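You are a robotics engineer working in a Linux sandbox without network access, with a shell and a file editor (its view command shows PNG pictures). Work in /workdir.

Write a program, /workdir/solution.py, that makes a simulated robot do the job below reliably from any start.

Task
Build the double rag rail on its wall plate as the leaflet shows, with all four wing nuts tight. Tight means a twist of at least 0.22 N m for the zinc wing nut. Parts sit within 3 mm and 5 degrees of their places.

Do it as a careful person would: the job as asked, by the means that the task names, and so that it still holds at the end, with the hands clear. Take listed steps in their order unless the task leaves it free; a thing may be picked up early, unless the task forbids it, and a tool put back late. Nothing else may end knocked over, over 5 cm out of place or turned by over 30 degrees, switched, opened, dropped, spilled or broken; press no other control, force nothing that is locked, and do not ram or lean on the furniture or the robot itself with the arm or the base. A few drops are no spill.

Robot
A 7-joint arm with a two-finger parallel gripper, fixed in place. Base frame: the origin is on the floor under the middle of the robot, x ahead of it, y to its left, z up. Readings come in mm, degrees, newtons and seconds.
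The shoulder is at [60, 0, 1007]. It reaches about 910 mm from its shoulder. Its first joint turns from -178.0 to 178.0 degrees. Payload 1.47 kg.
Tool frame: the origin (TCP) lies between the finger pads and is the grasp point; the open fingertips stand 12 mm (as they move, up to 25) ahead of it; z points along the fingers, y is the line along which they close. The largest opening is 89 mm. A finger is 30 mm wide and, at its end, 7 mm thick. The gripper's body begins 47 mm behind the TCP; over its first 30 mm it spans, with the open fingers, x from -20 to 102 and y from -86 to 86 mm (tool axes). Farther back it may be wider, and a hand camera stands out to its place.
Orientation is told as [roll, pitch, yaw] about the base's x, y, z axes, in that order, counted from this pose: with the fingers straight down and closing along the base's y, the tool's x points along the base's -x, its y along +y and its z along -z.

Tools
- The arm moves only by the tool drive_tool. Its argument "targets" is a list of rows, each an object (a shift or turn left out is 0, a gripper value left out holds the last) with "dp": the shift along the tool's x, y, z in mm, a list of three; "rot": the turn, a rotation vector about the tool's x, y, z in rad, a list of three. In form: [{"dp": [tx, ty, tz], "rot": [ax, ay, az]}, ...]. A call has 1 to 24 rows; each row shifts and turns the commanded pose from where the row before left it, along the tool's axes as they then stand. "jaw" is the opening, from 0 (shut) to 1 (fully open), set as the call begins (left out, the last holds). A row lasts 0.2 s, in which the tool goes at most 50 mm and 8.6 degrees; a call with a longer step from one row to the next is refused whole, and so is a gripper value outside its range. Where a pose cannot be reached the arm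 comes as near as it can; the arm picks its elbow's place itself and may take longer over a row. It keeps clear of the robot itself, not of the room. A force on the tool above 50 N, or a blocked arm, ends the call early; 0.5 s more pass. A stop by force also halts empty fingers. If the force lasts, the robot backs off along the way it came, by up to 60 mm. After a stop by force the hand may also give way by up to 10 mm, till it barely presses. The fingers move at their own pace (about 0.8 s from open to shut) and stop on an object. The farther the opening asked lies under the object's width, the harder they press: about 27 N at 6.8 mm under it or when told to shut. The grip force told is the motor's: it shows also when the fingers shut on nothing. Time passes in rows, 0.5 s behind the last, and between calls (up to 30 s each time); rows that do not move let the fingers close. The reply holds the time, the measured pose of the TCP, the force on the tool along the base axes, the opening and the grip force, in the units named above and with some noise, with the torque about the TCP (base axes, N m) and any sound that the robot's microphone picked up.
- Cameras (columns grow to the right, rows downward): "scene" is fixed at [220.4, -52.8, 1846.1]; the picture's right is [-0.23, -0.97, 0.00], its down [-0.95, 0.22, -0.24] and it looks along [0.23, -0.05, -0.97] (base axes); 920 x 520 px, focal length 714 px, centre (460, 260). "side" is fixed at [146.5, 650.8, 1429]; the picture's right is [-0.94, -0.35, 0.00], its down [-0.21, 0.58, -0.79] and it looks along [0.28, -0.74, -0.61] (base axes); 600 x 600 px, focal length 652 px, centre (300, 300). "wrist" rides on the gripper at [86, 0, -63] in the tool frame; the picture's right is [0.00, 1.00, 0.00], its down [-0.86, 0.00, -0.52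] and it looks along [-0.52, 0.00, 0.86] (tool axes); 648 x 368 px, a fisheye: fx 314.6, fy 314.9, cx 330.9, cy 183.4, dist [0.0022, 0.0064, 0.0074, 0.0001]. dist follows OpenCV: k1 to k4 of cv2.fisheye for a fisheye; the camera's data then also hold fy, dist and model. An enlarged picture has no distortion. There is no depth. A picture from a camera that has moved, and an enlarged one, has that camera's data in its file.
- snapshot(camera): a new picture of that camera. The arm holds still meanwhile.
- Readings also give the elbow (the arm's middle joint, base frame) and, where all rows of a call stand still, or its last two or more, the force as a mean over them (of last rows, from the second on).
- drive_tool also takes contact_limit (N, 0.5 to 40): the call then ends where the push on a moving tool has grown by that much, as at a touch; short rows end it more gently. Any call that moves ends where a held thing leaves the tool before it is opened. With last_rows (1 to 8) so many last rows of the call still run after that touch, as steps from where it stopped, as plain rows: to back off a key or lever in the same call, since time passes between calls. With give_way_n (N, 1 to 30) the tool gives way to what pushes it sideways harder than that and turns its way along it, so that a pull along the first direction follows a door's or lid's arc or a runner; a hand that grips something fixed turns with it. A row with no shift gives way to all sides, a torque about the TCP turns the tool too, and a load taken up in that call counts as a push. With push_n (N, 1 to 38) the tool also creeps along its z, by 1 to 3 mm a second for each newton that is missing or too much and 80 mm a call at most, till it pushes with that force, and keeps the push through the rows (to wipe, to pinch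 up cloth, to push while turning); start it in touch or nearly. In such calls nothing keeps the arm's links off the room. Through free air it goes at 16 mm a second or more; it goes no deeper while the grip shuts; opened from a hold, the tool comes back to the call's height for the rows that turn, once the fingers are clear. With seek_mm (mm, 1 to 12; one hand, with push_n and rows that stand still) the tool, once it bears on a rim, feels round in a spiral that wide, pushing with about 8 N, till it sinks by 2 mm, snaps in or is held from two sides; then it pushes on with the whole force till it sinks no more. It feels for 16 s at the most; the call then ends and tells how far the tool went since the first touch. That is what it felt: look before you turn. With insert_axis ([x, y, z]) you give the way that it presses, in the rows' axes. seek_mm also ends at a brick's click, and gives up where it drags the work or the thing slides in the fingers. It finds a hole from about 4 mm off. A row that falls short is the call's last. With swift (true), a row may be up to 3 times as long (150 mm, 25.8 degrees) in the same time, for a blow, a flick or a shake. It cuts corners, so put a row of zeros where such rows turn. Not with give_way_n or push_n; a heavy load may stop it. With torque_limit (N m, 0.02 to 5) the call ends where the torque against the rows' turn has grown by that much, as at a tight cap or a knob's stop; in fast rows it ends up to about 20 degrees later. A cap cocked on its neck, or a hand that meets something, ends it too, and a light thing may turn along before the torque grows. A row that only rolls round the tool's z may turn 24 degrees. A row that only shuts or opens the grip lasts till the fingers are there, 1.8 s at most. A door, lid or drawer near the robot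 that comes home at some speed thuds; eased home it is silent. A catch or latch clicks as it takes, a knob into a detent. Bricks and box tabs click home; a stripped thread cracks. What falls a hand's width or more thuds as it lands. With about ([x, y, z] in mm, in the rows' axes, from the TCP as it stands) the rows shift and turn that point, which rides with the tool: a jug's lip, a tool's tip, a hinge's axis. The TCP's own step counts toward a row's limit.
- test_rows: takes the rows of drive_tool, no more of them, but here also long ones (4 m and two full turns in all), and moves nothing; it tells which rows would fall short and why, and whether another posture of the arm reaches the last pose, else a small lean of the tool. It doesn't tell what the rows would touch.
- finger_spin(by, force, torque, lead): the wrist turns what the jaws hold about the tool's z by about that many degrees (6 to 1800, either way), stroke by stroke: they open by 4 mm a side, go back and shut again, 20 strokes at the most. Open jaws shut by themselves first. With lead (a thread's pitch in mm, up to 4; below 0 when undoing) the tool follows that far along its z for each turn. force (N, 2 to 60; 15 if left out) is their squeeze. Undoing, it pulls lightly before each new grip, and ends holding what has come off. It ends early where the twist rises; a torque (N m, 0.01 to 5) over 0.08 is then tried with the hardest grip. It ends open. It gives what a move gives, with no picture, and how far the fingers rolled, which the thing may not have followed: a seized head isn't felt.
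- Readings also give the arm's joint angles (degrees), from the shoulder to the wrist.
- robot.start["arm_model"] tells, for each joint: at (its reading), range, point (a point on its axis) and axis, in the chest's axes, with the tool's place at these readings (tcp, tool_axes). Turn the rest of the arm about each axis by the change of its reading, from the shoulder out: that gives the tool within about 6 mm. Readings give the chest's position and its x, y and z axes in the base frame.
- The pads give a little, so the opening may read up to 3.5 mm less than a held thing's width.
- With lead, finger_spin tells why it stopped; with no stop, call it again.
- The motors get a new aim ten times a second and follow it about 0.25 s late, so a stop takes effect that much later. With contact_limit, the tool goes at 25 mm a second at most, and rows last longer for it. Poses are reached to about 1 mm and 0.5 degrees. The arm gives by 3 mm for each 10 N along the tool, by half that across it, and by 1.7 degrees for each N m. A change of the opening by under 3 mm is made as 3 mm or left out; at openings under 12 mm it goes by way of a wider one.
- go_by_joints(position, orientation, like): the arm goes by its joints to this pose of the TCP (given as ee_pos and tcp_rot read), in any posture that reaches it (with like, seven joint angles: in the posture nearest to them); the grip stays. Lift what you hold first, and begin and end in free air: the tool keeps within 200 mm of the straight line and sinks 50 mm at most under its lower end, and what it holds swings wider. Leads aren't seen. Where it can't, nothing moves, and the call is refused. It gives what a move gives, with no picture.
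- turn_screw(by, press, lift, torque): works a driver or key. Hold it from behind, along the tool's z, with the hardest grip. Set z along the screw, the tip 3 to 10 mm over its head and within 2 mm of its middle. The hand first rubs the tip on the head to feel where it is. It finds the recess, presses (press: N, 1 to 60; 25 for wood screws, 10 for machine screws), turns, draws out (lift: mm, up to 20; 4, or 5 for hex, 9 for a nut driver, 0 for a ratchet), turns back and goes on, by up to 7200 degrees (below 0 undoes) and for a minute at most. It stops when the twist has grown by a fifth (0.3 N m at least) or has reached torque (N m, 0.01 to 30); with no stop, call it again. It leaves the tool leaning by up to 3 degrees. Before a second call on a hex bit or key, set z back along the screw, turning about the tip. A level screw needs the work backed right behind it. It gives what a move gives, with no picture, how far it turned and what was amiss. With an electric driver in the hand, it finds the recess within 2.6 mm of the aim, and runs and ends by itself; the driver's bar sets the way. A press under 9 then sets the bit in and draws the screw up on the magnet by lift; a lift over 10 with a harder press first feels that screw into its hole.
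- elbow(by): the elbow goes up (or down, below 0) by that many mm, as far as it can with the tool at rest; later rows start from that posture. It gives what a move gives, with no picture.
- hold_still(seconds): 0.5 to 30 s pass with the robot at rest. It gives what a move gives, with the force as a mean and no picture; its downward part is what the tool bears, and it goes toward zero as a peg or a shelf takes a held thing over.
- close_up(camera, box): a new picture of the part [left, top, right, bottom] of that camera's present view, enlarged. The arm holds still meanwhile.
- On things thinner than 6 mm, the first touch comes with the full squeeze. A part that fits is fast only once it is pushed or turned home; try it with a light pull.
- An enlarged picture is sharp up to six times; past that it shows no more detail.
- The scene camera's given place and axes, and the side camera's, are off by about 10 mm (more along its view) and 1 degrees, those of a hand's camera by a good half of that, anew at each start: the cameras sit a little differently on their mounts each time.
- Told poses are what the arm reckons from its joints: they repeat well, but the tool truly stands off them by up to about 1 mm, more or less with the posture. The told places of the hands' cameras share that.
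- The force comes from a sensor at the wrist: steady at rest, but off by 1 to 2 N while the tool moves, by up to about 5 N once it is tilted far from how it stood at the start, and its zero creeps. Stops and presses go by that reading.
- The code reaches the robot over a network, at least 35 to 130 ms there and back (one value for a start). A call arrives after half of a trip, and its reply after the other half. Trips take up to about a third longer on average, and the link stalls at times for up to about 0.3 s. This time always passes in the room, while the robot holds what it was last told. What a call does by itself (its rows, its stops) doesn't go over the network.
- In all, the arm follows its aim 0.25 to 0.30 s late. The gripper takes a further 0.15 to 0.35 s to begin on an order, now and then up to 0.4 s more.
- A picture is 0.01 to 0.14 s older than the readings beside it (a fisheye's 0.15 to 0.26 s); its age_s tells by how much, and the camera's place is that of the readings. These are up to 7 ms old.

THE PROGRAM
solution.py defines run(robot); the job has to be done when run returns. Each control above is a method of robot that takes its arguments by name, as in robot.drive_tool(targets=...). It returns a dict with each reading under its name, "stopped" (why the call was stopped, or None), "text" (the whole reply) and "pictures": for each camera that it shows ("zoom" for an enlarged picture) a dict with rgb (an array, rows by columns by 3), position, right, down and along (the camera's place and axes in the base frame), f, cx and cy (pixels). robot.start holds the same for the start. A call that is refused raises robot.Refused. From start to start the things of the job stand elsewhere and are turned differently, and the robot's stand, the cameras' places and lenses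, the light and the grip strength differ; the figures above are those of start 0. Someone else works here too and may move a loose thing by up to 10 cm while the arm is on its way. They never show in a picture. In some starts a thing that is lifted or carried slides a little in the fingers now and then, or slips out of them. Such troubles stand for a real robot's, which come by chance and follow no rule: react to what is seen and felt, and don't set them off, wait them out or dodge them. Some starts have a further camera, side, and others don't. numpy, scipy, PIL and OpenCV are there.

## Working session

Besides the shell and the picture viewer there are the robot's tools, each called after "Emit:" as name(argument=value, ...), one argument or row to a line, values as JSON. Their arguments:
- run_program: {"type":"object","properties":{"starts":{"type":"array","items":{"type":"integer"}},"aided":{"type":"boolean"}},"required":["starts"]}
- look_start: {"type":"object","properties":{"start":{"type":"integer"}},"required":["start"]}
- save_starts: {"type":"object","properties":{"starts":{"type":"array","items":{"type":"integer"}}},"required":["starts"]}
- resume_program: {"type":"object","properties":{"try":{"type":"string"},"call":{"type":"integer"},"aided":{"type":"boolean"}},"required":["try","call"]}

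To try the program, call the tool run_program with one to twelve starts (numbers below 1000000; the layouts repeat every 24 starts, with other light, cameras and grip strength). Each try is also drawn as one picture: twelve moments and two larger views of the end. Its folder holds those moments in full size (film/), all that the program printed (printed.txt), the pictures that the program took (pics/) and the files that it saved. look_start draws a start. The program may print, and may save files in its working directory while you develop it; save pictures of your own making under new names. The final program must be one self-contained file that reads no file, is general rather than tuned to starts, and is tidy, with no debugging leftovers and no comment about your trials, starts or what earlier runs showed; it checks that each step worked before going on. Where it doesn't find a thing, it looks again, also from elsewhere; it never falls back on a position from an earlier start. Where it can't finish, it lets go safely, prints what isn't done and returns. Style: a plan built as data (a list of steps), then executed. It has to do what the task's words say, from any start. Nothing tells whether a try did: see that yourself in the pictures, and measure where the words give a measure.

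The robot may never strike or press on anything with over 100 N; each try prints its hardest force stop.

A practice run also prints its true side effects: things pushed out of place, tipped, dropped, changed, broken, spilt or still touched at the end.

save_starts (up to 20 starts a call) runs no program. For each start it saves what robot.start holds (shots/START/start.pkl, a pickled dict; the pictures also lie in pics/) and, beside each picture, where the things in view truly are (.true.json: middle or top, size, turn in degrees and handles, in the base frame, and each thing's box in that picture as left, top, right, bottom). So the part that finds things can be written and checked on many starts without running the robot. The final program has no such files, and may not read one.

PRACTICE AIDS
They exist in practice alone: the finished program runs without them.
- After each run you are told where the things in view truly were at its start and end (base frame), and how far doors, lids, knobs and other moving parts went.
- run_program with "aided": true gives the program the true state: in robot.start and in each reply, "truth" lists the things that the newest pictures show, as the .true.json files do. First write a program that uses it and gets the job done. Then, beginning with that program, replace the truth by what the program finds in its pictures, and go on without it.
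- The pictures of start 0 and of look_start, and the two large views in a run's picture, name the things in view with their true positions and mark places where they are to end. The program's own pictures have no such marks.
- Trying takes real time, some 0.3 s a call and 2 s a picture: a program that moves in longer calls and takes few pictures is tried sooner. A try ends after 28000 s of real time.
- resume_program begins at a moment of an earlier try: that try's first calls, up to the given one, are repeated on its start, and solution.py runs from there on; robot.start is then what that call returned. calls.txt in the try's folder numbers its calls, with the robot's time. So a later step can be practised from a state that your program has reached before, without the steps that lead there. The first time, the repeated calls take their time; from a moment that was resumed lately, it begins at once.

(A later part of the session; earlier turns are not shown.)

View /workdir/tmp/a.png

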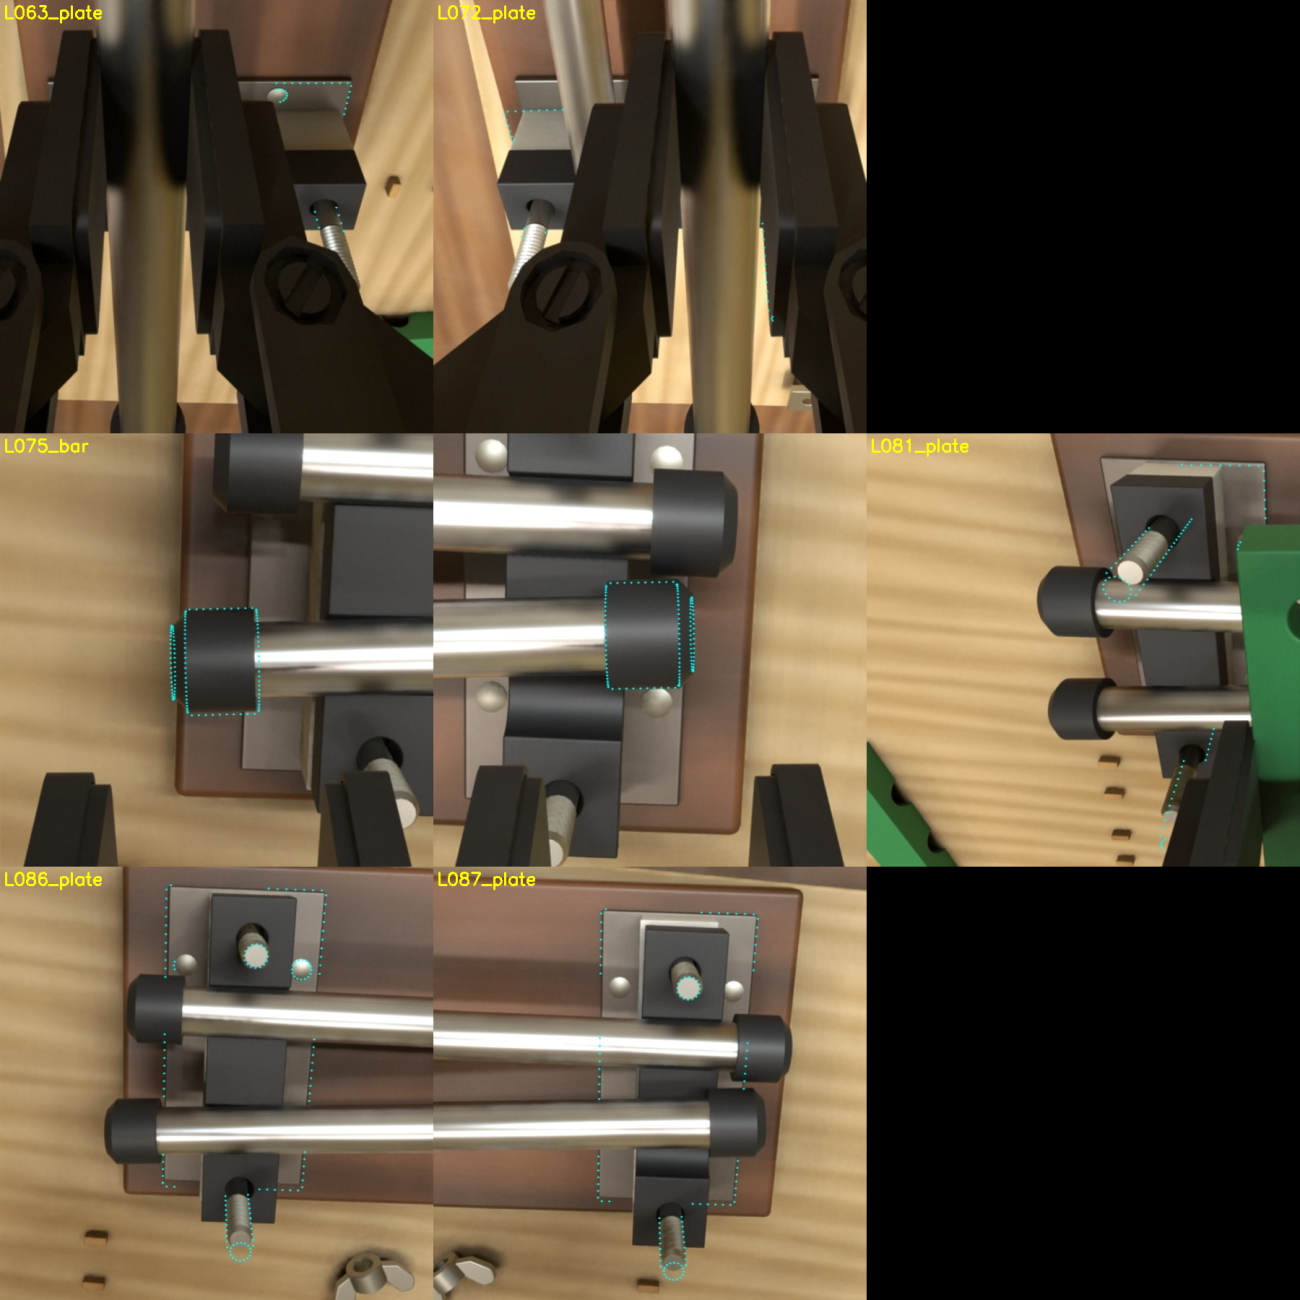

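```bash
cd /workdir; grep -n -i "blocked" runs/035_start62/log.txt | cut -c1-700; n=$(grep -n -i "blocked" runs/035_start62/log.txt | head -1 | cut -d: -f1); sed -n "$((n-8)),$((n+10))p" runs/035_start62/log.txt | cut -c1-250; cat src/40_arm.py
```

```text
298:   call 1066 drive_tool {} t: 1552.8 | ee_pos: [167.7, 438.5, 838.6] | tcp_rot: [1.6, 66.7, 150.7] | contact_force: [0.4, 0.1, 0.0] | ft_torque: [0.02, 0.1, -0.06] | gripper_width: 37.4 | grip_force: 27.8 | stops so far: 1 | stopped in row 9: the arm was blocked (arm near the robot's body); the commanded pose is now the measured one
299:236 c1066 t1553 !!! screw on the near right wing nut: the arm did not get through: stopped in row 9: the arm was blocked (arm near the robot's body); the commanded pose is now the measured one 0.00 [0. 0. 0.] [0. 0. 0.]
302:   call 1082 drive_tool {'contact_limit': np.float64(7.555965629593279)} t: 1568.5 | ee_pos: [166.7, 439.9, 802.6] | tcp_rot: [1.1, 65.9, 150.3] | contact_force: [0.7, 0.3, 0.6] | ft_torque: [0.07, 0.19, -0.1] | gripper_width: 37.4 | grip_force: 27.7 | stops so far: 2 | stopped in row 3: the arm was blocked (arm near the robot's body); the commanded pose is now the measured one
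   call 1040 drive_tool {'contact_limit': np.float64(5.249206453540577)} t: 1501.1 | ee_pos: [177.0, 434.8, 777.3] | tcp_rot: [-0.1, -26.6, -164.4] | contact_force: [-1.8, 1.2, 0.7] | ft_torque: [-0.2, -0.21, 0.13] | gripper_width: 38.1 | grip_force:
229 c1040 t1501 short  -0.13 [176.4 434.7 757.8] [-64.2 -83.7  78. ]
230 c1050 t1511 examine wing nut 0.43 [175.7 437.2 756.9] [ 67.1 -67.7 -45. ]
231 c1051 t1511 grasp open 45 width 37 bite 4.0 polar [448.  76. 774.   0.  -0. 119.] 0.00 [-9.5  0.  16.9] [-55.8  74.8 -58.6]
232 c1055 t1531 hover wing nut 0.55 [175.3 436.9 756.9] [ 64.9 -66.7 -45. ] moved [-0.4 -0.3 -0.1] [-1.5  1.8 -0.1]
233 c1059 t1539 shut width 37.4 force 27.7 [-1.7, 0.2, 2.8] 0.00 [-9.4 -0.2 16.4] [-56.5  76.7 -56.8]
234 c1063 t1544 held wing nut 0.63 [-10.   -0.1  16.8] [-56.7  76.5 -56.2] moved [-0.7  0.1  0.4] [0.2 0.1 0.6]
235 c1064 t1544 berth [ 453.   76.  777.  -63.   19. -107.] 0.00 [176.5 434.6 761. ] [24.1  9.3 75.2]
   call 1066 drive_tool {} t: 1552.8 | ee_pos: [167.7, 438.5, 838.6] | tcp_rot: [1.6, 66.7, 150.7] | contact_force: [0.4, 0.1, 0.0] | ft_torque: [0.02, 0.1, -0.06] | gripper_width: 37.4 | grip_force: 27.8 | stops so far: 1 | stopped in row 9: the arm
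236 c1066 t1553 !!! screw on the near right wing nut: the arm did not get through: stopped in row 9: the arm was blocked (arm near the robot's body); the commanded pose is now the measured one 0.00 [0. 0. 0.] [0. 0. 0.]
237 c1071 t1558 held wing nut 0.65 [-10.   -0.1  16.7] [-56.8  76.7 -56. ] moved [ 0.1  0.  -0.1] [0.1 0.2 0.1]
238 c1072 t1558 berth [ 453.   76.  777.  -63.   19. -107.] 0.00 [176.5 434.6 761. ] [24.1  9.2 75.2]
   call 1082 drive_tool {'contact_limit': np.float64(7.555965629593279)} t: 1568.5 | ee_pos: [166.7, 439.9, 802.6] | tcp_rot: [1.1, 65.9, 150.3] | contact_force: [0.7, 0.3, 0.6] | ft_torque: [0.07, 0.19, -0.1] | gripper_width: 37.4 | grip_force: 27.7
   call 1083 drive_tool {'contact_limit': np.float64(7.555965629593279)} t: 1571.8 | ee_pos: [166.2, 440.2, 775.9] | tcp_rot: [1.1, 65.9, 150.4] | contact_force: [0.8, 0.2, 1.2] | ft_torque: [0.07, 0.23, -0.11] | gripper_width: 4.1 | grip_force: 25.2
239 c1084 t1573 short  -1.24 [176.  434.5 759.7] [24.   9.3 75.2]
240 c1109 t1600 plate  0.73 [444.2 344.3 748.8] [  0.1   0.  -46.2] moved [-0.   0.2 -0. ] [ 0. -0.  0.]
241 c1117 t1611 examine wing nut 0.43 [157.7 445.5 758.6] [ -0.    0.2 -30.6]
242 c1118 t1611 grasp open 28 width 16 bite 7.0 polar [456.  78. 776.   0.   0.  72.] 0.00 [ 0.   0.  17.5] [  -0. -180.   -0.]
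243 c1122 t1620 hover wing nut 0.48 [158.1 445.3 758.6] [ -0.    0.4 -30.5] moved [ 0.3 -0.1  0. ] [0.1 0.2 0.1]
# ---------------------------------------------------------------------------
# The hand and the arm
# ---------------------------------------------------------------------------

FULL_OPENING = 88.8
FINGERS_DOWN = turn(X * 180)
WRIST = Z * -247.0      # in the tool's frame


def tip_reach(opening):
    """How far the fingertips stand ahead of the TCP; the fingers swing on links of 55 mm."""
    return math.sqrt(55.0 ** 2 - (opening / 2 - 8.9) ** 2) - 30.0


def hand_boxes(opening):
    """The hand as boxes in the tool's frame: (low corner, high corner, room to keep round it)."""
    gap, tip = opening / 2, tip_reach(opening)
    knuckle = 52 + 34 * (opening / FULL_OPENING) ** 0.7
    finger = [((-15, gap, tip - 40), (15, gap + 7, tip), 1.0),
              ((-8, gap + 7, tip - 41), (8, gap + 14, tip - 7.8), 1.0),
              ((-14, gap + 2, -47), (14, gap + 17, tip - 41), 2.0),
              ((-10, gap + 17, -47), (10, gap + 28, tip - 46), 2.0),
              ((-10, gap + 28, -77), (10, knuckle, tip - 56), 3.0)]
    twin = [((a[0], -b[1], a[2]), (b[0], -a[1], b[2]), room) for a, b, room in finger]
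    return finger + twin + [((-24, -52, -77), (24, 52, -46), 4.0),      # the body
                            ((66, -22, -92), (108, 22, -47), 5.0),      # the camera
                            ((-61, -18, -138), (-38, 18, -95), 5.0),    # the box on its back
                            ((-38, -55, -150), (70, 55, -77), 5.0),
                            ((-50, -50, -290), (50, 50, -150), 15.0)]


@functools.lru_cache(maxsize=None)
def hand_points(opening):
    """Points on the hand, each with the room to keep round it."""
    clouds = [(box_points(low, high, 4 + 1.5 * room), room) for low, high, room in hand_boxes(opening)]
    return np.vstack([c for c, _ in clouds]), np.concatenate([np.full(len(c), room) for c, room in clouds])


def hand_shape(opening):
    """What of the hand can stand in its own camera's way."""
    shape = Shape(1.0)
    for low, high, _ in hand_boxes(opening)[:-4]:
        shape.box(np.subtract(low, [1, 0, 1]), np.add(high, [1, 0, 1]), edges=False)
    return shape


def upright_tool(place, camera_heading):
    return shift(place) @ turn(Z * camera_heading) @ FINGERS_DOWN


def straight(start, goal, step, degrees=8.0):
    """Poses along a straight line, the start left out."""
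    way, spin = goal[:3, 3] - start[:3, 3], rotation_of(goal @ inv(start))
    n = max(1, math.ceil(norm(way) / step), math.ceil(norm(spin) / degrees))
    return [moved(start, np.concatenate([way, spin]) * (i + 1) / n) for i in range(n)]


class Setback(Exception):
    """Something did not work; a new look and a new try may mend it."""


class Arm:
    """Moves the tool through poses in the base frame and keeps the last readings."""

    def __init__(self, robot):
        self.robot = robot
        self.shoulder = np.add(robot.start["chest position"], robot.start["arm_model"]["point"][0])
        self.note(robot.start)
        self.aim = self.pose
        self.resting = True

    def note(self, reply):
        self.reply = reply
        axes = Rotation.from_euler("xyz", reply["tcp_rot"], degrees=True).as_matrix() @ np.diag([-1.0, 1.0, -1.0])
        self.pose = pose(axes, reply["ee_pos"])
        self.opening = reply["gripper_width"]
        return reply

    def rows(self, poses):
        steps = (inv(a) @ b for a, b in zip([self.aim] + poses, poses))
        return [{"dp": s[:3, 3].tolist(), "rot": np.radians(rotation_of(s)).tolist()} for s in steps]

    def drive(self, poses, **options):
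        """Runs through the poses; tells whether it got to the last without being stopped."""
        self.resting = False
        for first in range(0, len(poses), 24):
            chunk = poses[first:first + 24]
            reply = self.note(self.robot.drive_tool(targets=self.rows(chunk), **options))
            if reply["stopped"] or "out of reach" in reply["text"]:
                self.aim = self.pose
                return False
            self.aim = chunk[-1]
        return True

    def line(self, goal, step=30.0, **options):
        return self.drive(straight(self.aim, goal, step), **options)

    def rest(self):
        if not self.resting:
            self.note(self.robot.hold_still(seconds=0.5))
            self.resting = True

    def reckon(self):
        """In free air: corrects the pose that the arm is thought to aim at by the readings."""
        off = np.concatenate([self.pose[:3, 3] - self.aim[:3, 3], rotation_of(self.pose @ inv(self.aim))])
        self.aim = moved(self.aim, off if norm(off[:3]) > 1.5 else 0.6 * off)

    def trim(self, goal, within=0.65):
        """In free air: goes to the goal and takes out what the tool stands off it."""
        for _ in range(5):
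            self.line(goal)
            self.rest()
            off = inv(goal) @ self.pose
            if np.abs(off[:3, 3]).max() <= within and np.abs(rotation_of(off)).max() <= 0.45:
                return
            self.reckon()
        if norm(off[:3, 3]) > 2:
            raise Setback("the arm does not get to its place")

    def raise_elbow(self):
        """The elbow drifts sideways and down over many moves; this brings it back up."""
        across = unit(np.cross(Z, apply(self.pose, WRIST) - self.shoulder))
        if abs(np.dot(self.reply["elbow"] - self.shoulder, across)) > 110:
            self.note(self.robot.elbow(by=300))

    @property
    def twisted(self):
        """Whether the shoulder or the wrist has turned over, which costs the arm much of its range."""
        joints = self.reply["joint angles"]
        return abs(wrap(joints[0] - heading(apply(self.pose, WRIST) - self.shoulder))) > 80 or abs(joints[4]) > 125

    def untwist(self):
        """In wide free air: brings the joints back to their plain posture."""
        polar = self.polar(self.pose)
        with contextlib.suppress(self.robot.Refused):
            self.note(self.robot.go_by_joints(position=self.reply["ee_pos"], orientation=self.reply["tcp_rot"],
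                                              like=[polar[1], 20, 0, 70, 0, 90, -polar[5]]))
        self.aim, self.resting = self.pose, False

    def jaws(self, opening):
        self.drive([self.aim], jaw=float(np.clip(opening / FULL_OPENING, 0, 1)))

    def reaches(self, poses):
        """Whether the arm can follow these poses from where it stands."""
        if len(poses) > 24:
            poses = [poses[i] for i in np.linspace(0, len(poses) - 1, 24).round().astype(int)]
        return "fall short" not in self.robot.test_rows(targets=self.rows(poses))["text"]

    def polar(self, T):
        """A pose as reach, bearing, height, lean (two parts) and the camera's heading from straight out."""
        out = T[:3, 3] - self.shoulder
        local = turn(Z * -heading(out)) @ T
        lean = unit(np.cross(-Z, local[:3, 2])) * angle_between(-Z, local[:3, 2])
        return np.array([norm(out[:2]), heading(out), T[2, 3], *lean[:2], heading((turn(-lean) @ local)[:3, 0])])

    def from_polar(self, polar):
        reach, angle, height, lean_x, lean_y, spin = polar
        place = self.shoulder * [1, 1, 0] + bearing(angle) * reach + Z * height
        return shift(place) @ turn(Z * angle) @ turn([lean_x, lean_y, 0]) @ turn(Z * spin) @ FINGERS_DOWN

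    def swing(self, start, goal):
        """Poses round the shoulder from start to goal, which keep the wrist's roll within its range."""
        a, b = self.polar(start), self.polar(goal)
        roll = self.reply["joint angles"][6]
        a[5] = wrap(a[5] + roll) - roll
        for n in itertools.count(1):
            poses = [self.from_polar(a + (b - a) * i / n) for i in range(n + 1)]
            if all(len(straight(p, q, 40.0)) == 1 for p, q in zip(poses, poses[1:])):
                return poses[1:]

    def span(self, T):
        """How far the arm has to stretch from its shoulder for a pose."""
        wrist = apply(T, WRIST) - self.shoulder
        along = np.dot(wrist, T[:3, 2])
        return math.hypot(along, math.sqrt(max(wrist @ wrist - along ** 2, 0)) - 76)

    def strain(self, T):
        """0 for a pose that suits the arm, 1 or more for one that it will hardly reach."""
        span, (*_, inward, spin) = self.span(T), self.polar(T)
        return max(0.0, (span - 600) / 45, (190 - span) / 50, (abs(spin) - 125) / 42, (-inward - 30) / 10)
```

```bash
cd /workdir; cat src/75_grasp.py src/77_handle.py
```

```text
# ---------------------------------------------------------------------------
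# Choosing a grasp
# ---------------------------------------------------------------------------

HOVER = 55.0    # from how far the fingers come in
AWKWARD = 12.0  # the cost of a grasp that may well fail
LEANS = [(0, 0), (12, 0), (-12, 0), (0, 12), (0, -12), (24, 0), (-24, 0), (0, 24), (0, -24), (40, 0), (55, 0)]


@dataclass
class Hold:
    """A way to take a part, but for how deep the fingers go and how wide they open."""
    axes: np.ndarray        # of the tool
    centre: np.ndarray      # a point in the middle plane of the pads
    closing: np.ndarray     # the normal of the faces that the pads meet

    def is_like(self, other):
        return norm(self.centre - other.centre) < 7 and np.abs(self.axes - other.axes).max() < 0.14


@dataclass
class Grasp:
    hold: Hold
    tool: np.ndarray
    opening: float
    width: float
    bite: float
    cost: float


def square_to(closing, down):
    """The tool's axes for closing along one vector and pointing as near along another as can be."""
    down = unit(down - closing * np.dot(down, closing))
    return pose(np.column_stack([np.cross(closing, down), closing, down]))


def long_holds(part):
    """Holds across a block or a bar, with their costs."""
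    if part.kind is BAR:
        closing, slides = levelled(part.pose)[:3, 1], (0, -20, 20, -45, 45)
        rolls = {0: 0, -10: 0.1, 10: 0.1, -20: 0.3, 20: 0.3}
    else:
        closing, slides = min(part.pose[:3, 1:3].T, key=lambda axis: abs(axis[2])), (0, -14, 14, -28, 28, -42, 42)
        rolls = {0: 0, -9: 2.0, 9: 2.0, -17: 2.6, 17: 2.6, -25: 3.4, 25: 3.4}
    along = part.pose[:3, 0]
    down = np.cross(along, closing) * -np.sign(np.cross(along, closing)[2])
    for side, pitch, roll, slide in itertools.product((1, -1), (0, -10, 10, -20, 20, -30, 30), rolls, slides):
        axes = square_to(side * closing, down) @ turn(Y * pitch) @ turn(X * roll)
        yield (abs(pitch) / 25 + rolls[roll] + abs(slide) / 50,
               Hold(axes, part.place + along * slide, closing))


def nut_holds(part):
    """An upright nut is taken by its hub, any other by its wing tips; if need be, anyhow."""
    wings, faces, axis = part.pose[:3, :3].T
    for side, pitch in itertools.product((1, -1), (0, -10, 10, -20, 20, -30, 30, 45)):
        if part.upright:
            yield abs(pitch) / 5, Hold(square_to(side * faces, -axis) @ turn(Y * pitch), part.place, faces)
        if abs(wings[2]) < 0.75:
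            for level, swivel, inset in itertools.product((1, 0.5, 0), (0, -12, 12), (8, 5, 0, -5, -8)):
                closing = unit(wings * [1, 1, 1 - level])
                axes = square_to(side * closing, -Z) @ turn(Y * pitch) @ turn(Z * swivel)
                askew = angle_between(closing, wings)
                if askew < 23 and (level == 1 or abs(wings[2]) > 0.1):
                    yield (abs(pitch) / 15 + abs(swivel) / 12 + askew / 60 + abs(inset) / 20 + 8 * part.upright,
                           Hold(axes, part.place + axis * 4.5 + axes[:3, 0] * inset, axes[:3, 1]))
    for angle, (pitch, roll), slide in itertools.product(range(0, 360, 15), LEANS, (0, -9, 9)):
        axes = upright_tool(None, angle) @ turn([roll, pitch, 0])
        askew = min(angle_between(axes[:3, 1], sign * line) for sign in (1, -1) for line in (wings, faces, axis))
        if askew < 40:
            yield (AWKWARD + askew / 15 + (abs(pitch) + abs(roll)) / 20 + abs(slide) / 15,
                   Hold(axes, part.place + axes[:3, 0] * slide, axes[:3, 1]))


def fit_fingers(scene, part, hold):
    """The best grasp of this hold for which the hand has room, or None; it costs what it falls short of the ideal."""
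    skin = (apply(part.pose, part.kind.skin) - hold.centre) @ hold.axes[:3, :3]
    column = skin[np.abs(skin[:, 0]) < 16]
    out = column @ (hold.closing @ hold.axes[:3, :3])
    rim = max(column[side * out > (side * out).max() - 0.35, 2].min() for side in (1, -1))
    for bite in np.arange(part.kind.bite, 2.4 if part.kind is NUT else 3.4, -0.75):
        between = column[column[:, 2] < rim + bite, 1]
        middle, width = (between.max() + between.min()) / 2, np.ptp(between)
        tool = shift(hold.centre) @ hold.axes @ shift([0, middle, rim + bite - tip_reach(width)])
        if scene.room([tool], width, part) < -0.6:
            continue
        for spare in (6.0, 4.0, 2.5) if bite > 5 else (4.0, 2.5):
            way = [tool @ shift(-Z * back) for back in (0, 8, 20, 40, HOVER)]
            if scene.room(way, width + 2 * spare, part) >= 0:
                shortfall = 4 * (1 - bite / part.kind.bite) ** 2 + (6 - spare) / 8
                return Grasp(hold, tool, width + 2 * spare, width, bite, shortfall)
    return None


def ways_down(kind, grip, width):
    """How a part held like this can be set down on a bare top, as costs and poses of the tool over the spot.

    Right side up is best; it may be let go at some slant, from which it falls to its rest. Else it is
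    laid gently on its side, to be taken anew, or stood on its end so that it tips over the right way.
    """
    along, side, up = grip[:3, :3].T
    back = -Z if kind is NUT else unit(along * along[2] - Z)
    rests = [(0, top, 28 if kind is NUT else 40) for top in (up, -up)[:1 + kind.two_sided]]
    rests += [(9, back, 0)]
    if kind is NUT:
        rests += [(cost, apply(turn(along * way * tilt), up), 0) for way in (1, -1)
                  for cost, tilt in ((4.5, 94), (5, 125), (5.3, 145), (6.2, 158))]
    else:
        rests += [(4.5, side, 8), (4.5, -side, 8)]
        rests += [(7, unit(end + 0.25 * up), 0) for end in (along, -along) if not kind.two_sided]
    hand, needed = hand_points(round(width + 10))
    for cost, top, most in rests:
        for slant in np.arange(0, min(most, angle_between(top, back)) + 1, 4):
            axes = inv(frame(None, apply(turn(unit(np.cross(top, back)) * slant), top), along))
            underside = apply(axes @ grip, kind.skin)[:, 2].min()
            fall = max(0.0, underside - (hand @ axes[2, :3] - needed).min() + 0.1)
            if fall < 3.5:
                lift = Z * (fall - underside) - apply(axes, grip[:3, 3]) * [1, 1, 0]
                yield cost + slant / 20 + fall * (1 if cost else 0.3), shift(lift) @ axes


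def grasps(scene, arm, part, tried, most, enough=10):
    """The best grasps for a part, by cost and up to most; those like a hold that was tried in vain cost more."""
    holds = [(cost + 2.5 * strain ** 2 + abs(arm.polar(T)[5]) / 900 + sum(map(hold.is_like, tried)), hold)
             for cost, hold in (nut_holds if part.kind is NUT else long_holds)(part)
             for T in [shift(hold.centre) @ hold.axes @ shift(-Z * 20)]
             for strain in [arm.strain(T)] if strain < 1.15]
    found = []
    for cost, hold in sorted(holds, key=lambda pair: pair[0]):
        if cost >= most or sum(grasp.cost <= cost for grasp in found) >= enough:
            break
        grasp = fit_fingers(scene, part, hold)
        if grasp:
            if not part.upright:
                ways = ways_down(part.kind, inv(grasp.tool) @ part.pose, grasp.width)
                cost += min((extra for extra, _ in ways), default=AWKWARD)
            grasp.cost += cost
            found.append(grasp)
    return cheapest((grasp.cost, grasp) for grasp in found if grasp.cost < most)


# ---------------------------------------------------------------------------
# Taking parts up and setting them down
# ---------------------------------------------------------------------------

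def bar_grip(middle, along):
    """A bar's pose between the pads, with its x axis pointing away from the camera."""
    along = unit(along * [1, 0, 1]) * -np.sign(along[0])
    return frame(middle * [1, 0, 1], along[2] * along - Z, along)


class Handler(Finder):
    def lower(self, goal, slow=6.0, limit=7.0):
        """Moves straight to a pose, the last slow mm gently; returns how far short of it something is in the way."""
        way = unit(goal[:3, 3] - self.arm.aim[:3, 3])
        limit += 5 * norm(goal[:2, 2])      # the force reads less truly when the tool is tilted
        short = math.inf
        while True:
            poses = straight(self.arm.aim, goal, 1.0)
            if len(poses) > slow + 2:
                near = shift(-way * slow) @ goal
                poses = straight(self.arm.aim, near, 3.5) + straight(near, goal, 1.0)
            if self.arm.drive(poses, contact_limit=limit):
                return 0.0
            before, short = short, max(float(np.dot(goal[:3, 3] - self.arm.pose[:3, 3], way)), 0.0)
            if short < 0.8 or short > before - 0.6 or "leant" in self.arm.reply["text"]:
                return short

    def comes_free(self, limit):
        """Pulls lightly upward; tells whether what the fingers grip comes along."""
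        return self.lower(shift(Z * 12) @ self.arm.pose, limit=limit) < 4

    def back_off(self, distance):
        self.arm.line(self.arm.aim @ shift(-Z * distance), 10.0)

    def take_one_of(self, parts, most=AWKWARD):
        """Takes up the first of the parts that the hand can get at; tells whether there is one."""
        for part in parts:
            for grasp in grasps(self.scene, self.arm, part, self.tried, most)[:25]:
                if self.can_reach(grasp.tool @ shift(-Z * HOVER), grasp.tool):
                    self.tried.append(grasp.hold)
                    self.take(part, grasp)
                    self.sight_held()
                    self.tried.pop()
                    return True
        return False

    def take(self, part, grasp):
        arm = self.arm
        self.scene.parts.remove(part)
        grip = inv(grasp.tool) @ part.pose
        LOG("grasp", f"open {grasp.opening:.0f} width {grasp.width:.0f} bite {grasp.bite} polar {arm.polar(grasp.tool).round()}", 0, grip)
        arm.drive(straight(arm.aim, self.aloft(arm.aim), 30.0), jaw=grasp.opening / FULL_OPENING)
        self.travel(grasp.tool @ shift(-Z * HOVER))
        if part.kind is BAR:
            arm.line(shift(Z * 40) @ arm.aim)
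            end = max((-CAP_X, CAP_X), key=lambda x: np.dot(x * part.pose[:3, 0], -grasp.tool[:3, 0]))
            view, slack = self.look_at(apply(part.pose, X * end), 25), (1, 1, 1, 0.3, 0.3, 0.3)
        else:
            view, slack = self.look_at(part.outline, 8), (2, 2, 0.15, 1.5, 1.5, 2)
        T, score = fit(part.kind.shape, part.pose, [view], FINE[1:], slack)
        LOG("hover", part.kind.name, score, T, [view], part.kind.shape, part.pose)
        if score < FAIR_FIT:
            raise Setback(f"the {part.kind.name} is not where it was")
        if part.kind is NUT and not part.upright and norm(T[:3, 3] - part.place) > 1.3 + 0.3 * len(self.tried):
            raise Setback("the wing nut has rolled")
        if part.kind is not BAR:
            part.pose = T
        tool = shift(T[:3, 3] - apply(grasp.tool, grip[:3, 3])) @ grasp.tool
        arm.reckon()
        arm.trim(tool @ shift(-Z * HOVER))
        deeper = 2.0 if grasp.bite < 6 else 0.0     # a shallow grasp feels for what the part lies on
        if self.lower(tool @ shift(Z * deeper), limit=3.5) > deeper + 1.5:
            self.back_off(HOVER)
            raise Setback(f"the fingers met something beside the {part.kind.name}")
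        arm.jaws(0)
        LOG("shut", f"width {arm.opening} force {arm.reply['grip_force']} {arm.reply['contact_force']}", 0, inv(arm.pose) @ part.pose)
        true_grip = arm.opening > 0.55 * grasp.width - 3.5
        if arm.opening > grasp.width + 4 or not (true_grip or part.kind is NUT and arm.opening > 2.5):
            arm.jaws(grasp.opening)
            self.back_off(HOVER)
            raise Setback(f"the fingers missed the {part.kind.name}")
        self.held, self.grip = part, inv(arm.pose) @ part.pose
        if part.kind is BAR:
            self.grip = bar_grip(self.grip[:3, 3], self.grip[:3, 0])
        if not self.comes_free(7.0):
            raise Setback(f"the {part.kind.name} does not come up")
        self.rise()
        if not true_grip:
            raise Setback(f"the {part.kind.name} turned in the fingers")

    def check_grip(self):
        if self.arm.opening < 2.5:
            raise Setback(f"the {self.held.kind.name} slipped out of the fingers")

    def sight_held(self):
        """Measures how the part sits in the hand; tells whether it was seen."""
        kind = self.held.kind
        self.arm.rest()
        self.check_grip()
        if kind is BAR:
            self.sight_held_bar()
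            return True
        expected = self.arm.pose @ self.grip
        view = self.eye.look(apply(expected, corners(kind.size)), 6)
        rolls = [expected @ turn(axis * angle) for axis in (X, Y, Z) for angle in (-21, -14, -7, 7, 14, 21)]
        slack = (8, 8, 8, 10, 10, 10)
        T, score = fit(kind.shape, expected, [view], FINE[1:], slack)
        other, better = best(fits(kind.shape, [expected] + rolls, [view], 8, 19, slack=slack))
        if better > score + 0.03:
            T, score = other, better
        LOG("held", kind.name, score, inv(view.tool) @ T, [view], kind.shape, self.grip, T)
        if score > FAIR_FIT:
            self.grip = inv(view.tool) @ T
        return score > FAIR_FIT

    def sight_held_bar(self):
        """Looks between the fingers at the bar's farther cap, which shows whether the bar has slid."""
        pivot = self.grip[:3, 3] - self.grip[:3, 0] * self.grip[0, 3] / self.grip[0, 0]
        centred = self.arm.pose @ pose(self.grip[:3, :3], pivot)
        view = self.eye.look(apply(centred, [X * 35, X * 250]), 20)
        slack = (8, 8, 8, 1.5, 1.5, 1.5)
        _, unmoved = best(fits(CAP, [view.tool @ self.grip], [view], 3, slack=slack))
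        T, score = best(fits(CAP, [centred @ shift(X * x) for x in range(-95, 96, 10)], [view], 10, 8, slack=slack))
        cap = apply(inv(view.tool) @ T, X * CAP_X)
        LOG("cap", f"unmoved {unmoved:.2f}", score, shift(cap - apply(self.grip, X * CAP_X)), [view], CAP, None, T)
        if score > max(0.5, unmoved + 0.15) and abs(cap[1]) < 4 and norm(cap - apply(self.grip, X * CAP_X)) > 5:
            self.grip = bar_grip(cap - unit(cap - pivot) * CAP_X, cap - pivot)

    def let_go(self, spare=5.0, built=False):
        """Opens the fingers and draws them back; the part is noted where it is."""
        part, self.held = self.held, None
        part.pose, part.built = self.arm.pose @ self.grip, built
        self.scene.parts.append(part)
        self.arm.jaws(self.arm.opening + 2 + 2 * spare)
        self.back_off(30)
        return part

    def is_free(self, spot, kind):
        """Whether a level pose is a place on the board with room for a part and for the hand round it."""
        half = np.array([25, 25, 0] if kind is NUT else [kind.size[0] / 2, 20, 0])
        if np.any(np.abs(apply(inv(self.scene.board) @ spot, corners(2 * half))[:, :2]) > BOARD_SIZE[:2] / 2 - 8):
            return False
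        space = box_points(Z * 7 - half - [8, 14, 0], Z * 7 + half + [8, 14, 0], 8)
        if kind is NUT:
            space = np.vstack([space] + [spokes(Z, 60) * radius + Z * 55 for radius in (65, 90)])
        return self.scene.distance(apply(spot, space), self.scene.parts).min() > 6.9

    def berths(self):
        """Poses of the tool that set the held part down on a free place of the board, the best and nearest first."""
        arm, kind = self.arm, self.held.kind
        foot = shift([*arm.shoulder[:2], self.scene.board[2, 3]])

        @functools.lru_cache(maxsize=None)
        def free_spots(reach, yaw):
            spots = (foot @ turn(Z * angle) @ shift(X * reach) for angle in range(-120, 121, 3))
            return [(norm((spot - arm.pose)[:2, 3]) / 400, spot) for spot in spots
                    if self.is_free(spot @ turn(Z * yaw), kind)]

        options = []
        for cost, tool in ways_down(kind, self.grip, arm.opening):
            for reach, yaw in itertools.product(range(300, 626, 25), range(0, 360, 15)):
                turned = turn(Z * yaw) @ tool
                strain = arm.strain(foot @ shift(X * reach) @ turned)
                if strain < 0.8:
                    options += [(cost + 2 * strain + abs(reach - 450) / 400 + far, spot @ turned)
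                                for far, spot in free_spots(reach, 0 if kind is NUT else yaw % 180)]
        return cheapest(options)

    def set_down(self):
        """Sets the held part down on a free place of the board, and returns it."""
        roomy = (T for T in self.berths() if self.scene.room(
            [T, T @ shift(-Z * 30), shift(Z * 30) @ T, shift(Z * 70) @ T], self.arm.opening + 10) >= -0.1)
        for T in itertools.islice(roomy, 40):
            above = shift(Z * 28) @ T
            if self.can_reach(above, T):
                LOG("berth", str(self.arm.polar(T).round()), 0, T @ self.grip)
                self.travel(above)
                self.arm.trim(above)
                self.lower(shift(-Z * 3) @ T, limit=3.0)
                LOG("short", "", self.arm.pose[2, 3] - T[2, 3], self.arm.pose @ self.grip)
                return self.let_go(3.0)
        raise Setback(f"there is no place to set the {self.held.kind.name} down")

    def ways_out(self, part):
        """Shifts along which a part can slide over what it lies on; those to the freest places come first."""
        scene, others = self.scene, self.scene.others(part)
        skin = apply(part.pose, part.kind.skin[::7])
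        slab = skin * [1, 1, 0] + Z * (skin[:, 2].min() + 7)
        funnel = np.vstack([slab[::9] + out * radius + Z * height for out in spokes(Z, 12)
                            for radius, height in ((12, 0), (24, 0), (45, 30), (70, 55), (95, 70))])
        options = []
        for angle, length in itertools.product(range(0, 360, 15), (25, 50, 90, 140, 200)):
            way = bearing(heading(scene.plate[:3, 0]) + angle) * length
            track = np.vstack([slab + way * share for share in np.linspace(0, 1, length // 5)[1:]])
            x, y, _ = apply(inv(scene.board), part.place + way)
            if scene.distance(track, others).min() > -1 and y > 15 - BOARD_SIZE[1] / 2 and abs(x) < 470:
                options.append((np.mean(scene.distance(funnel + way, others) < 6) + length / 4000, way))
        return cheapest(options)

    def pushers(self, part, way):
        """Poses of the tool from which the shut fingers have room to push a part along that way."""
        skin, ahead = apply(part.pose, part.kind.skin), unit(way)
        floor, top = skin[:, 2].min(), skin[:, 2].max()
        levels = [level for level in (floor + 2.5, BOARD_Z + 2) if floor + 2 < level < top - 1]
        for (pitch, roll), yaw, level, aside in itertools.product(LEANS, range(0, 360, 90), levels, (0, -5, 5)):
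            axes = upright_tool(None, heading(way) + yaw) @ turn([roll, pitch, 0])
            points = apply(axes, hand_points(0)[0])
            tips = points[points[:, 2] < points[:, 2].min() + 12]
            back = (tips @ ahead).max() - ((skin - part.place) @ ahead).min() + 3
            place = (part.place - tips.mean(0) + ahead * (tips.mean(0) @ ahead - back)) * [1, 1, 0]
            tool = shift(place + np.cross(Z, ahead) * aside + Z * (level - tips[:, 2].min())) @ axes
            path = [shift(way * share) @ tool for share in np.linspace(0, 1, 2 + int(norm(way) / 12))]
            exits = [T @ shift(-Z * up) for T in (tool, path[-1]) for up in (10, 25, HOVER)]
            if self.arm.strain(tool) < 1 and all(self.scene.room([T], 0, part) >= 0 for T in path + exits):
                yield tool

    def shove(self, part, most):
        """Pushes a part to where it can be taken at no more than that cost; tells whether there is a way."""
        rest = replace(self.scene, parts=self.scene.others(part))
        for way in self.ways_out(part):
            tools = list(itertools.islice(self.pushers(part, way), 3))
            there = Part(part.kind, shift(way) @ part.pose)
            if not tools or most < math.inf and not grasps(rest, self.arm, there, [], most, 1):
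                continue
            for tool in tools:
                if self.can_reach(tool @ shift(-Z * HOVER), tool, shift(way) @ tool):
                    LOG("shove", str(way), 0, tool)
                    self.rise()
                    self.arm.jaws(0)
                    self.travel(tool @ shift(-Z * HOVER))
                    self.arm.trim(self.arm.aim)
                    if self.lower(tool, limit=4.0) < 2:
                        short = self.lower(shift(way) @ tool, limit=5.0)
                        part.pose = shift(way - unit(way) * (3 + short)) @ part.pose
                    self.back_off(HOVER)
                    return True
        return False

    def make_room(self, part):
        """Brings a part, or else a loose neighbour, to a freer place by the surest means; tells whether it could."""
        skin = apply(part.pose, part.kind.skin)
        gaps = [(box_distance(skin, other.pose, other.kind.size).min(), other)
                for other in self.scene.others(part) if not other.built]
        for most in (AWKWARD, math.inf):
            if self.take_one_of([part] + cheapest(pair for pair in gaps if pair[0] < 30), most):
                self.find_again(self.set_down())
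                return True
            if self.shove(part, most):
                self.find_again(part)
                return True
        return False

    def free_hand(self):
        """Sets down what the fingers hold, lets go of what they grip, and lifts them clear."""
        arm = self.arm
        arm.rest()
        if self.held and arm.opening >= 2.5 and self.comes_free(5.0):
            self.rise()
            self.sight_held()
            self.scene.parts.remove(self.set_down())
        if self.held:
            self.scene.lost.append(Part(self.held.kind, arm.pose @ self.grip))
            self.held = None
        if arm.opening >= 2.5 and arm.reply["grip_force"] > 5:
            arm.jaws(arm.opening + 10)
        self.rise(20)

    def recover(self):
        """Frees the hand and looks at the table anew."""
        self.free_hand()
        if self.scene.board is not None:
            self.arm.jaws(FULL_OPENING)
            views = self.tiles(self.scene.board)
            self.find_plate_again(views)
            self.take_stock(views)

    def stand_clear(self):
        """Leaves the hand empty, open and well above the table."""
        arm = self.arm
        try:
            self.free_hand()
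        except (Setback, arm.robot.Refused):
            if self.held:
                self.lower(shift(Z * (TABLE_Z - arm.aim[2, 3])) @ arm.aim, limit=4.0)
                self.let_go()
        self.rise(50)
        arm.jaws(FULL_OPENING)
```

```bash
cd /workdir; head -c 600 runs/035_start62/calls.txt; echo; sed -n '1064,1086p' runs/035_start62/calls.txt | cut -c1-420; grep -l "near the robot" runs/0[23]*/log.txt; cat src/dev_log.py
```

```text
1 0.1 s test_rows
2 5.1 s drive_tool
3 6.1 s hold_still
4 6.2 s close_up
5 10.1 s test_rows
6 14.0 s drive_tool
7 15.1 s hold_still
8 15.1 s close_up
9 15.2 s test_rows
10 17.2 s drive_tool
11 18.2 s hold_still
12 18.3 s close_up
13 18.4 s test_rows
14 20.1 s drive_tool
15 21.2 s hold_still
16 21.2 s close_up
17 21.3 s test_rows
18 23.3 s drive_tool
19 24.3 s hold_still
20 24.3 s close_up
21 27.3 s test_rows
22 30.9 s drive_tool
23 31.9 s hold_still
24 32.0 s close_up
25 32.5 s test_rows
26 35.7 s drive_tool
27 36.7 s hold_still
28 36.8 s close_up
29 37.3 s test_rows
30 38.8 s drive_tool
31 39
1064 1545.0 s test_rows
1065 1550.4 s drive_tool
1066 1552.8 s drive_tool
1067 1553.8 s hold_still
1068 1556.2 s drive_tool
1069 1557.0 s drive_tool
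1070 1558.0 s hold_still
1071 1558.1 s close_up
1072 1559.0 s test_rows
1073 1560.3 s drive_tool
1074 1561.0 s drive_tool
1075 1562.1 s hold_still
1076 1562.8 s drive_tool
1077 1563.9 s hold_still
1078 1564.6 s drive_tool
1079 1565.7 s hold_still
1080 1566.5 s drive_tool
1081 1567.5 s hold_still
1082 1568.5 s drive_tool
1083 1571.8 s drive_tool
1084 1572.9 s drive_tool
1085 1574.8 s drive_tool
1086 1576.0 s drive_tool
runs/035_start62/log.txt
import pickle, base64, time, traceback
np.set_printoptions(precision=1, suppress=True, linewidth=200)
DEV = dict(n=0, calls=0, t=0, log=open('log.txt', 'w'), pics=True)
class Counted:
    def __init__(self, robot):
        self._robot, self.start, self.Refused = robot, robot.start, robot.Refused
    def __getattr__(self, name):
        def call(**k):
            DEV['calls'] += 1
            r = getattr(self._robot, name)(**k)
            DEV['t'] = r.get('t', DEV['t'])
            if r.get('stopped') or name in ('finger_spin',) or 'heard' in r['text'] or 'sound' in r['text'] or DEV.get('verbose'):
                SAY('   call', DEV['calls'], name, {a: b for a, b in k.items() if a != 'targets'}, ' | '.join(l for l in r['text'].split('\n') if not l.startswith(('joint', 'elbow', 'chest')))[:900])
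            return r
        return call
def SAY(*a):
    print(*a, file=DEV['log'], flush=True)
def six(T):
    return f"{T[:3, 3]} {rotation_of(T)}"
def LOG(tag, name, score, T, views=(), shape=None, old=None, drawn=None):
    DEV['n'] += 1
    extra = '' if old is None else f" moved {T[:3, 3] - old[:3, 3]} {rotation_of(T @ inv(old))}"
    SAY(f"{DEV['n']:3d} c{DEV['calls']} t{DEV['t']:.0f} {tag} {name} {score:.2f} {six(T)}{extra}")
    if views and DEV['pics']:
        ims = []
        for view in views:
            im = np.clip(view.rgb * 1.2, 0, 255).astype(np.uint8).copy()
            p, _ = view.visible_edges(shape, T if drawn is None else drawn)
            for u in view.pixels(p): cv2.circle(im, (int(u[0] * 16), int(u[1] * 16)), 16, (0, 255, 255), -1, cv2.LINE_AA, 4)
            ims.append(cv2.resize(im, (int(im.shape[1] * 600 / im.shape[0]), 600), interpolation=cv2.INTER_AREA))
        cv2.imwrite(f"L{DEV['n']:03d}_{tag}.jpg", np.hstack(ims)[..., ::-1])
KINDS = {k.name: k for k in KIT}
def CHECKPOINT(B, tag):
    s = B.scene
    state = dict(calls=DEV['calls'], tag=tag, start={k: v for k, v in B.arm.robot.start.items() if k in ('chest position', 'arm_model')},
                 lens={k: (np.zeros((368, 648, 0)) if k == 'rgb' else v) for k, v in B.eye.lens.items()}, told=B.eye.told_mount, mount=B.eye.mount, aim=B.arm.aim,
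                 board=s.board, plate=s.plate, parts=[(p.kind.name, p.pose, p.built) for p in s.parts],
                 chart=s.chart.T, clutter=s.clutter.astype(np.float16), held=B.held and B.held.kind.name, grip=B.grip)
    pickle.dump(state, open(f'state_{tag}.pkl', 'wb'))
    SAY('== checkpoint', tag, 'call', DEV['calls'])
def RESTORE(cls, robot, state):
    robot.start = {**robot.start, **state['start'], 'pictures': {'wrist': state['lens']}}
    B = cls(robot)
    B.eye.told_mount, B.eye.mount, B.arm.aim, B.arm.resting = state['told'], state['mount'], state['aim'], False
    s = B.scene
    s.board, s.plate, s.parts = state['board'], state['plate'], [Part(KINDS[n], T, b) for n, T, b in state['parts']]
    s.chart, s.clutter = Chart(state['chart'], (1200, 560), 1.5), state['clutter'].astype(np.float32)
    B.held, B.grip = state['held'] and Part(KINDS[state['held']], np.eye(4)), state['grip']
    DEV['calls'] = state['calls']
    return B
```

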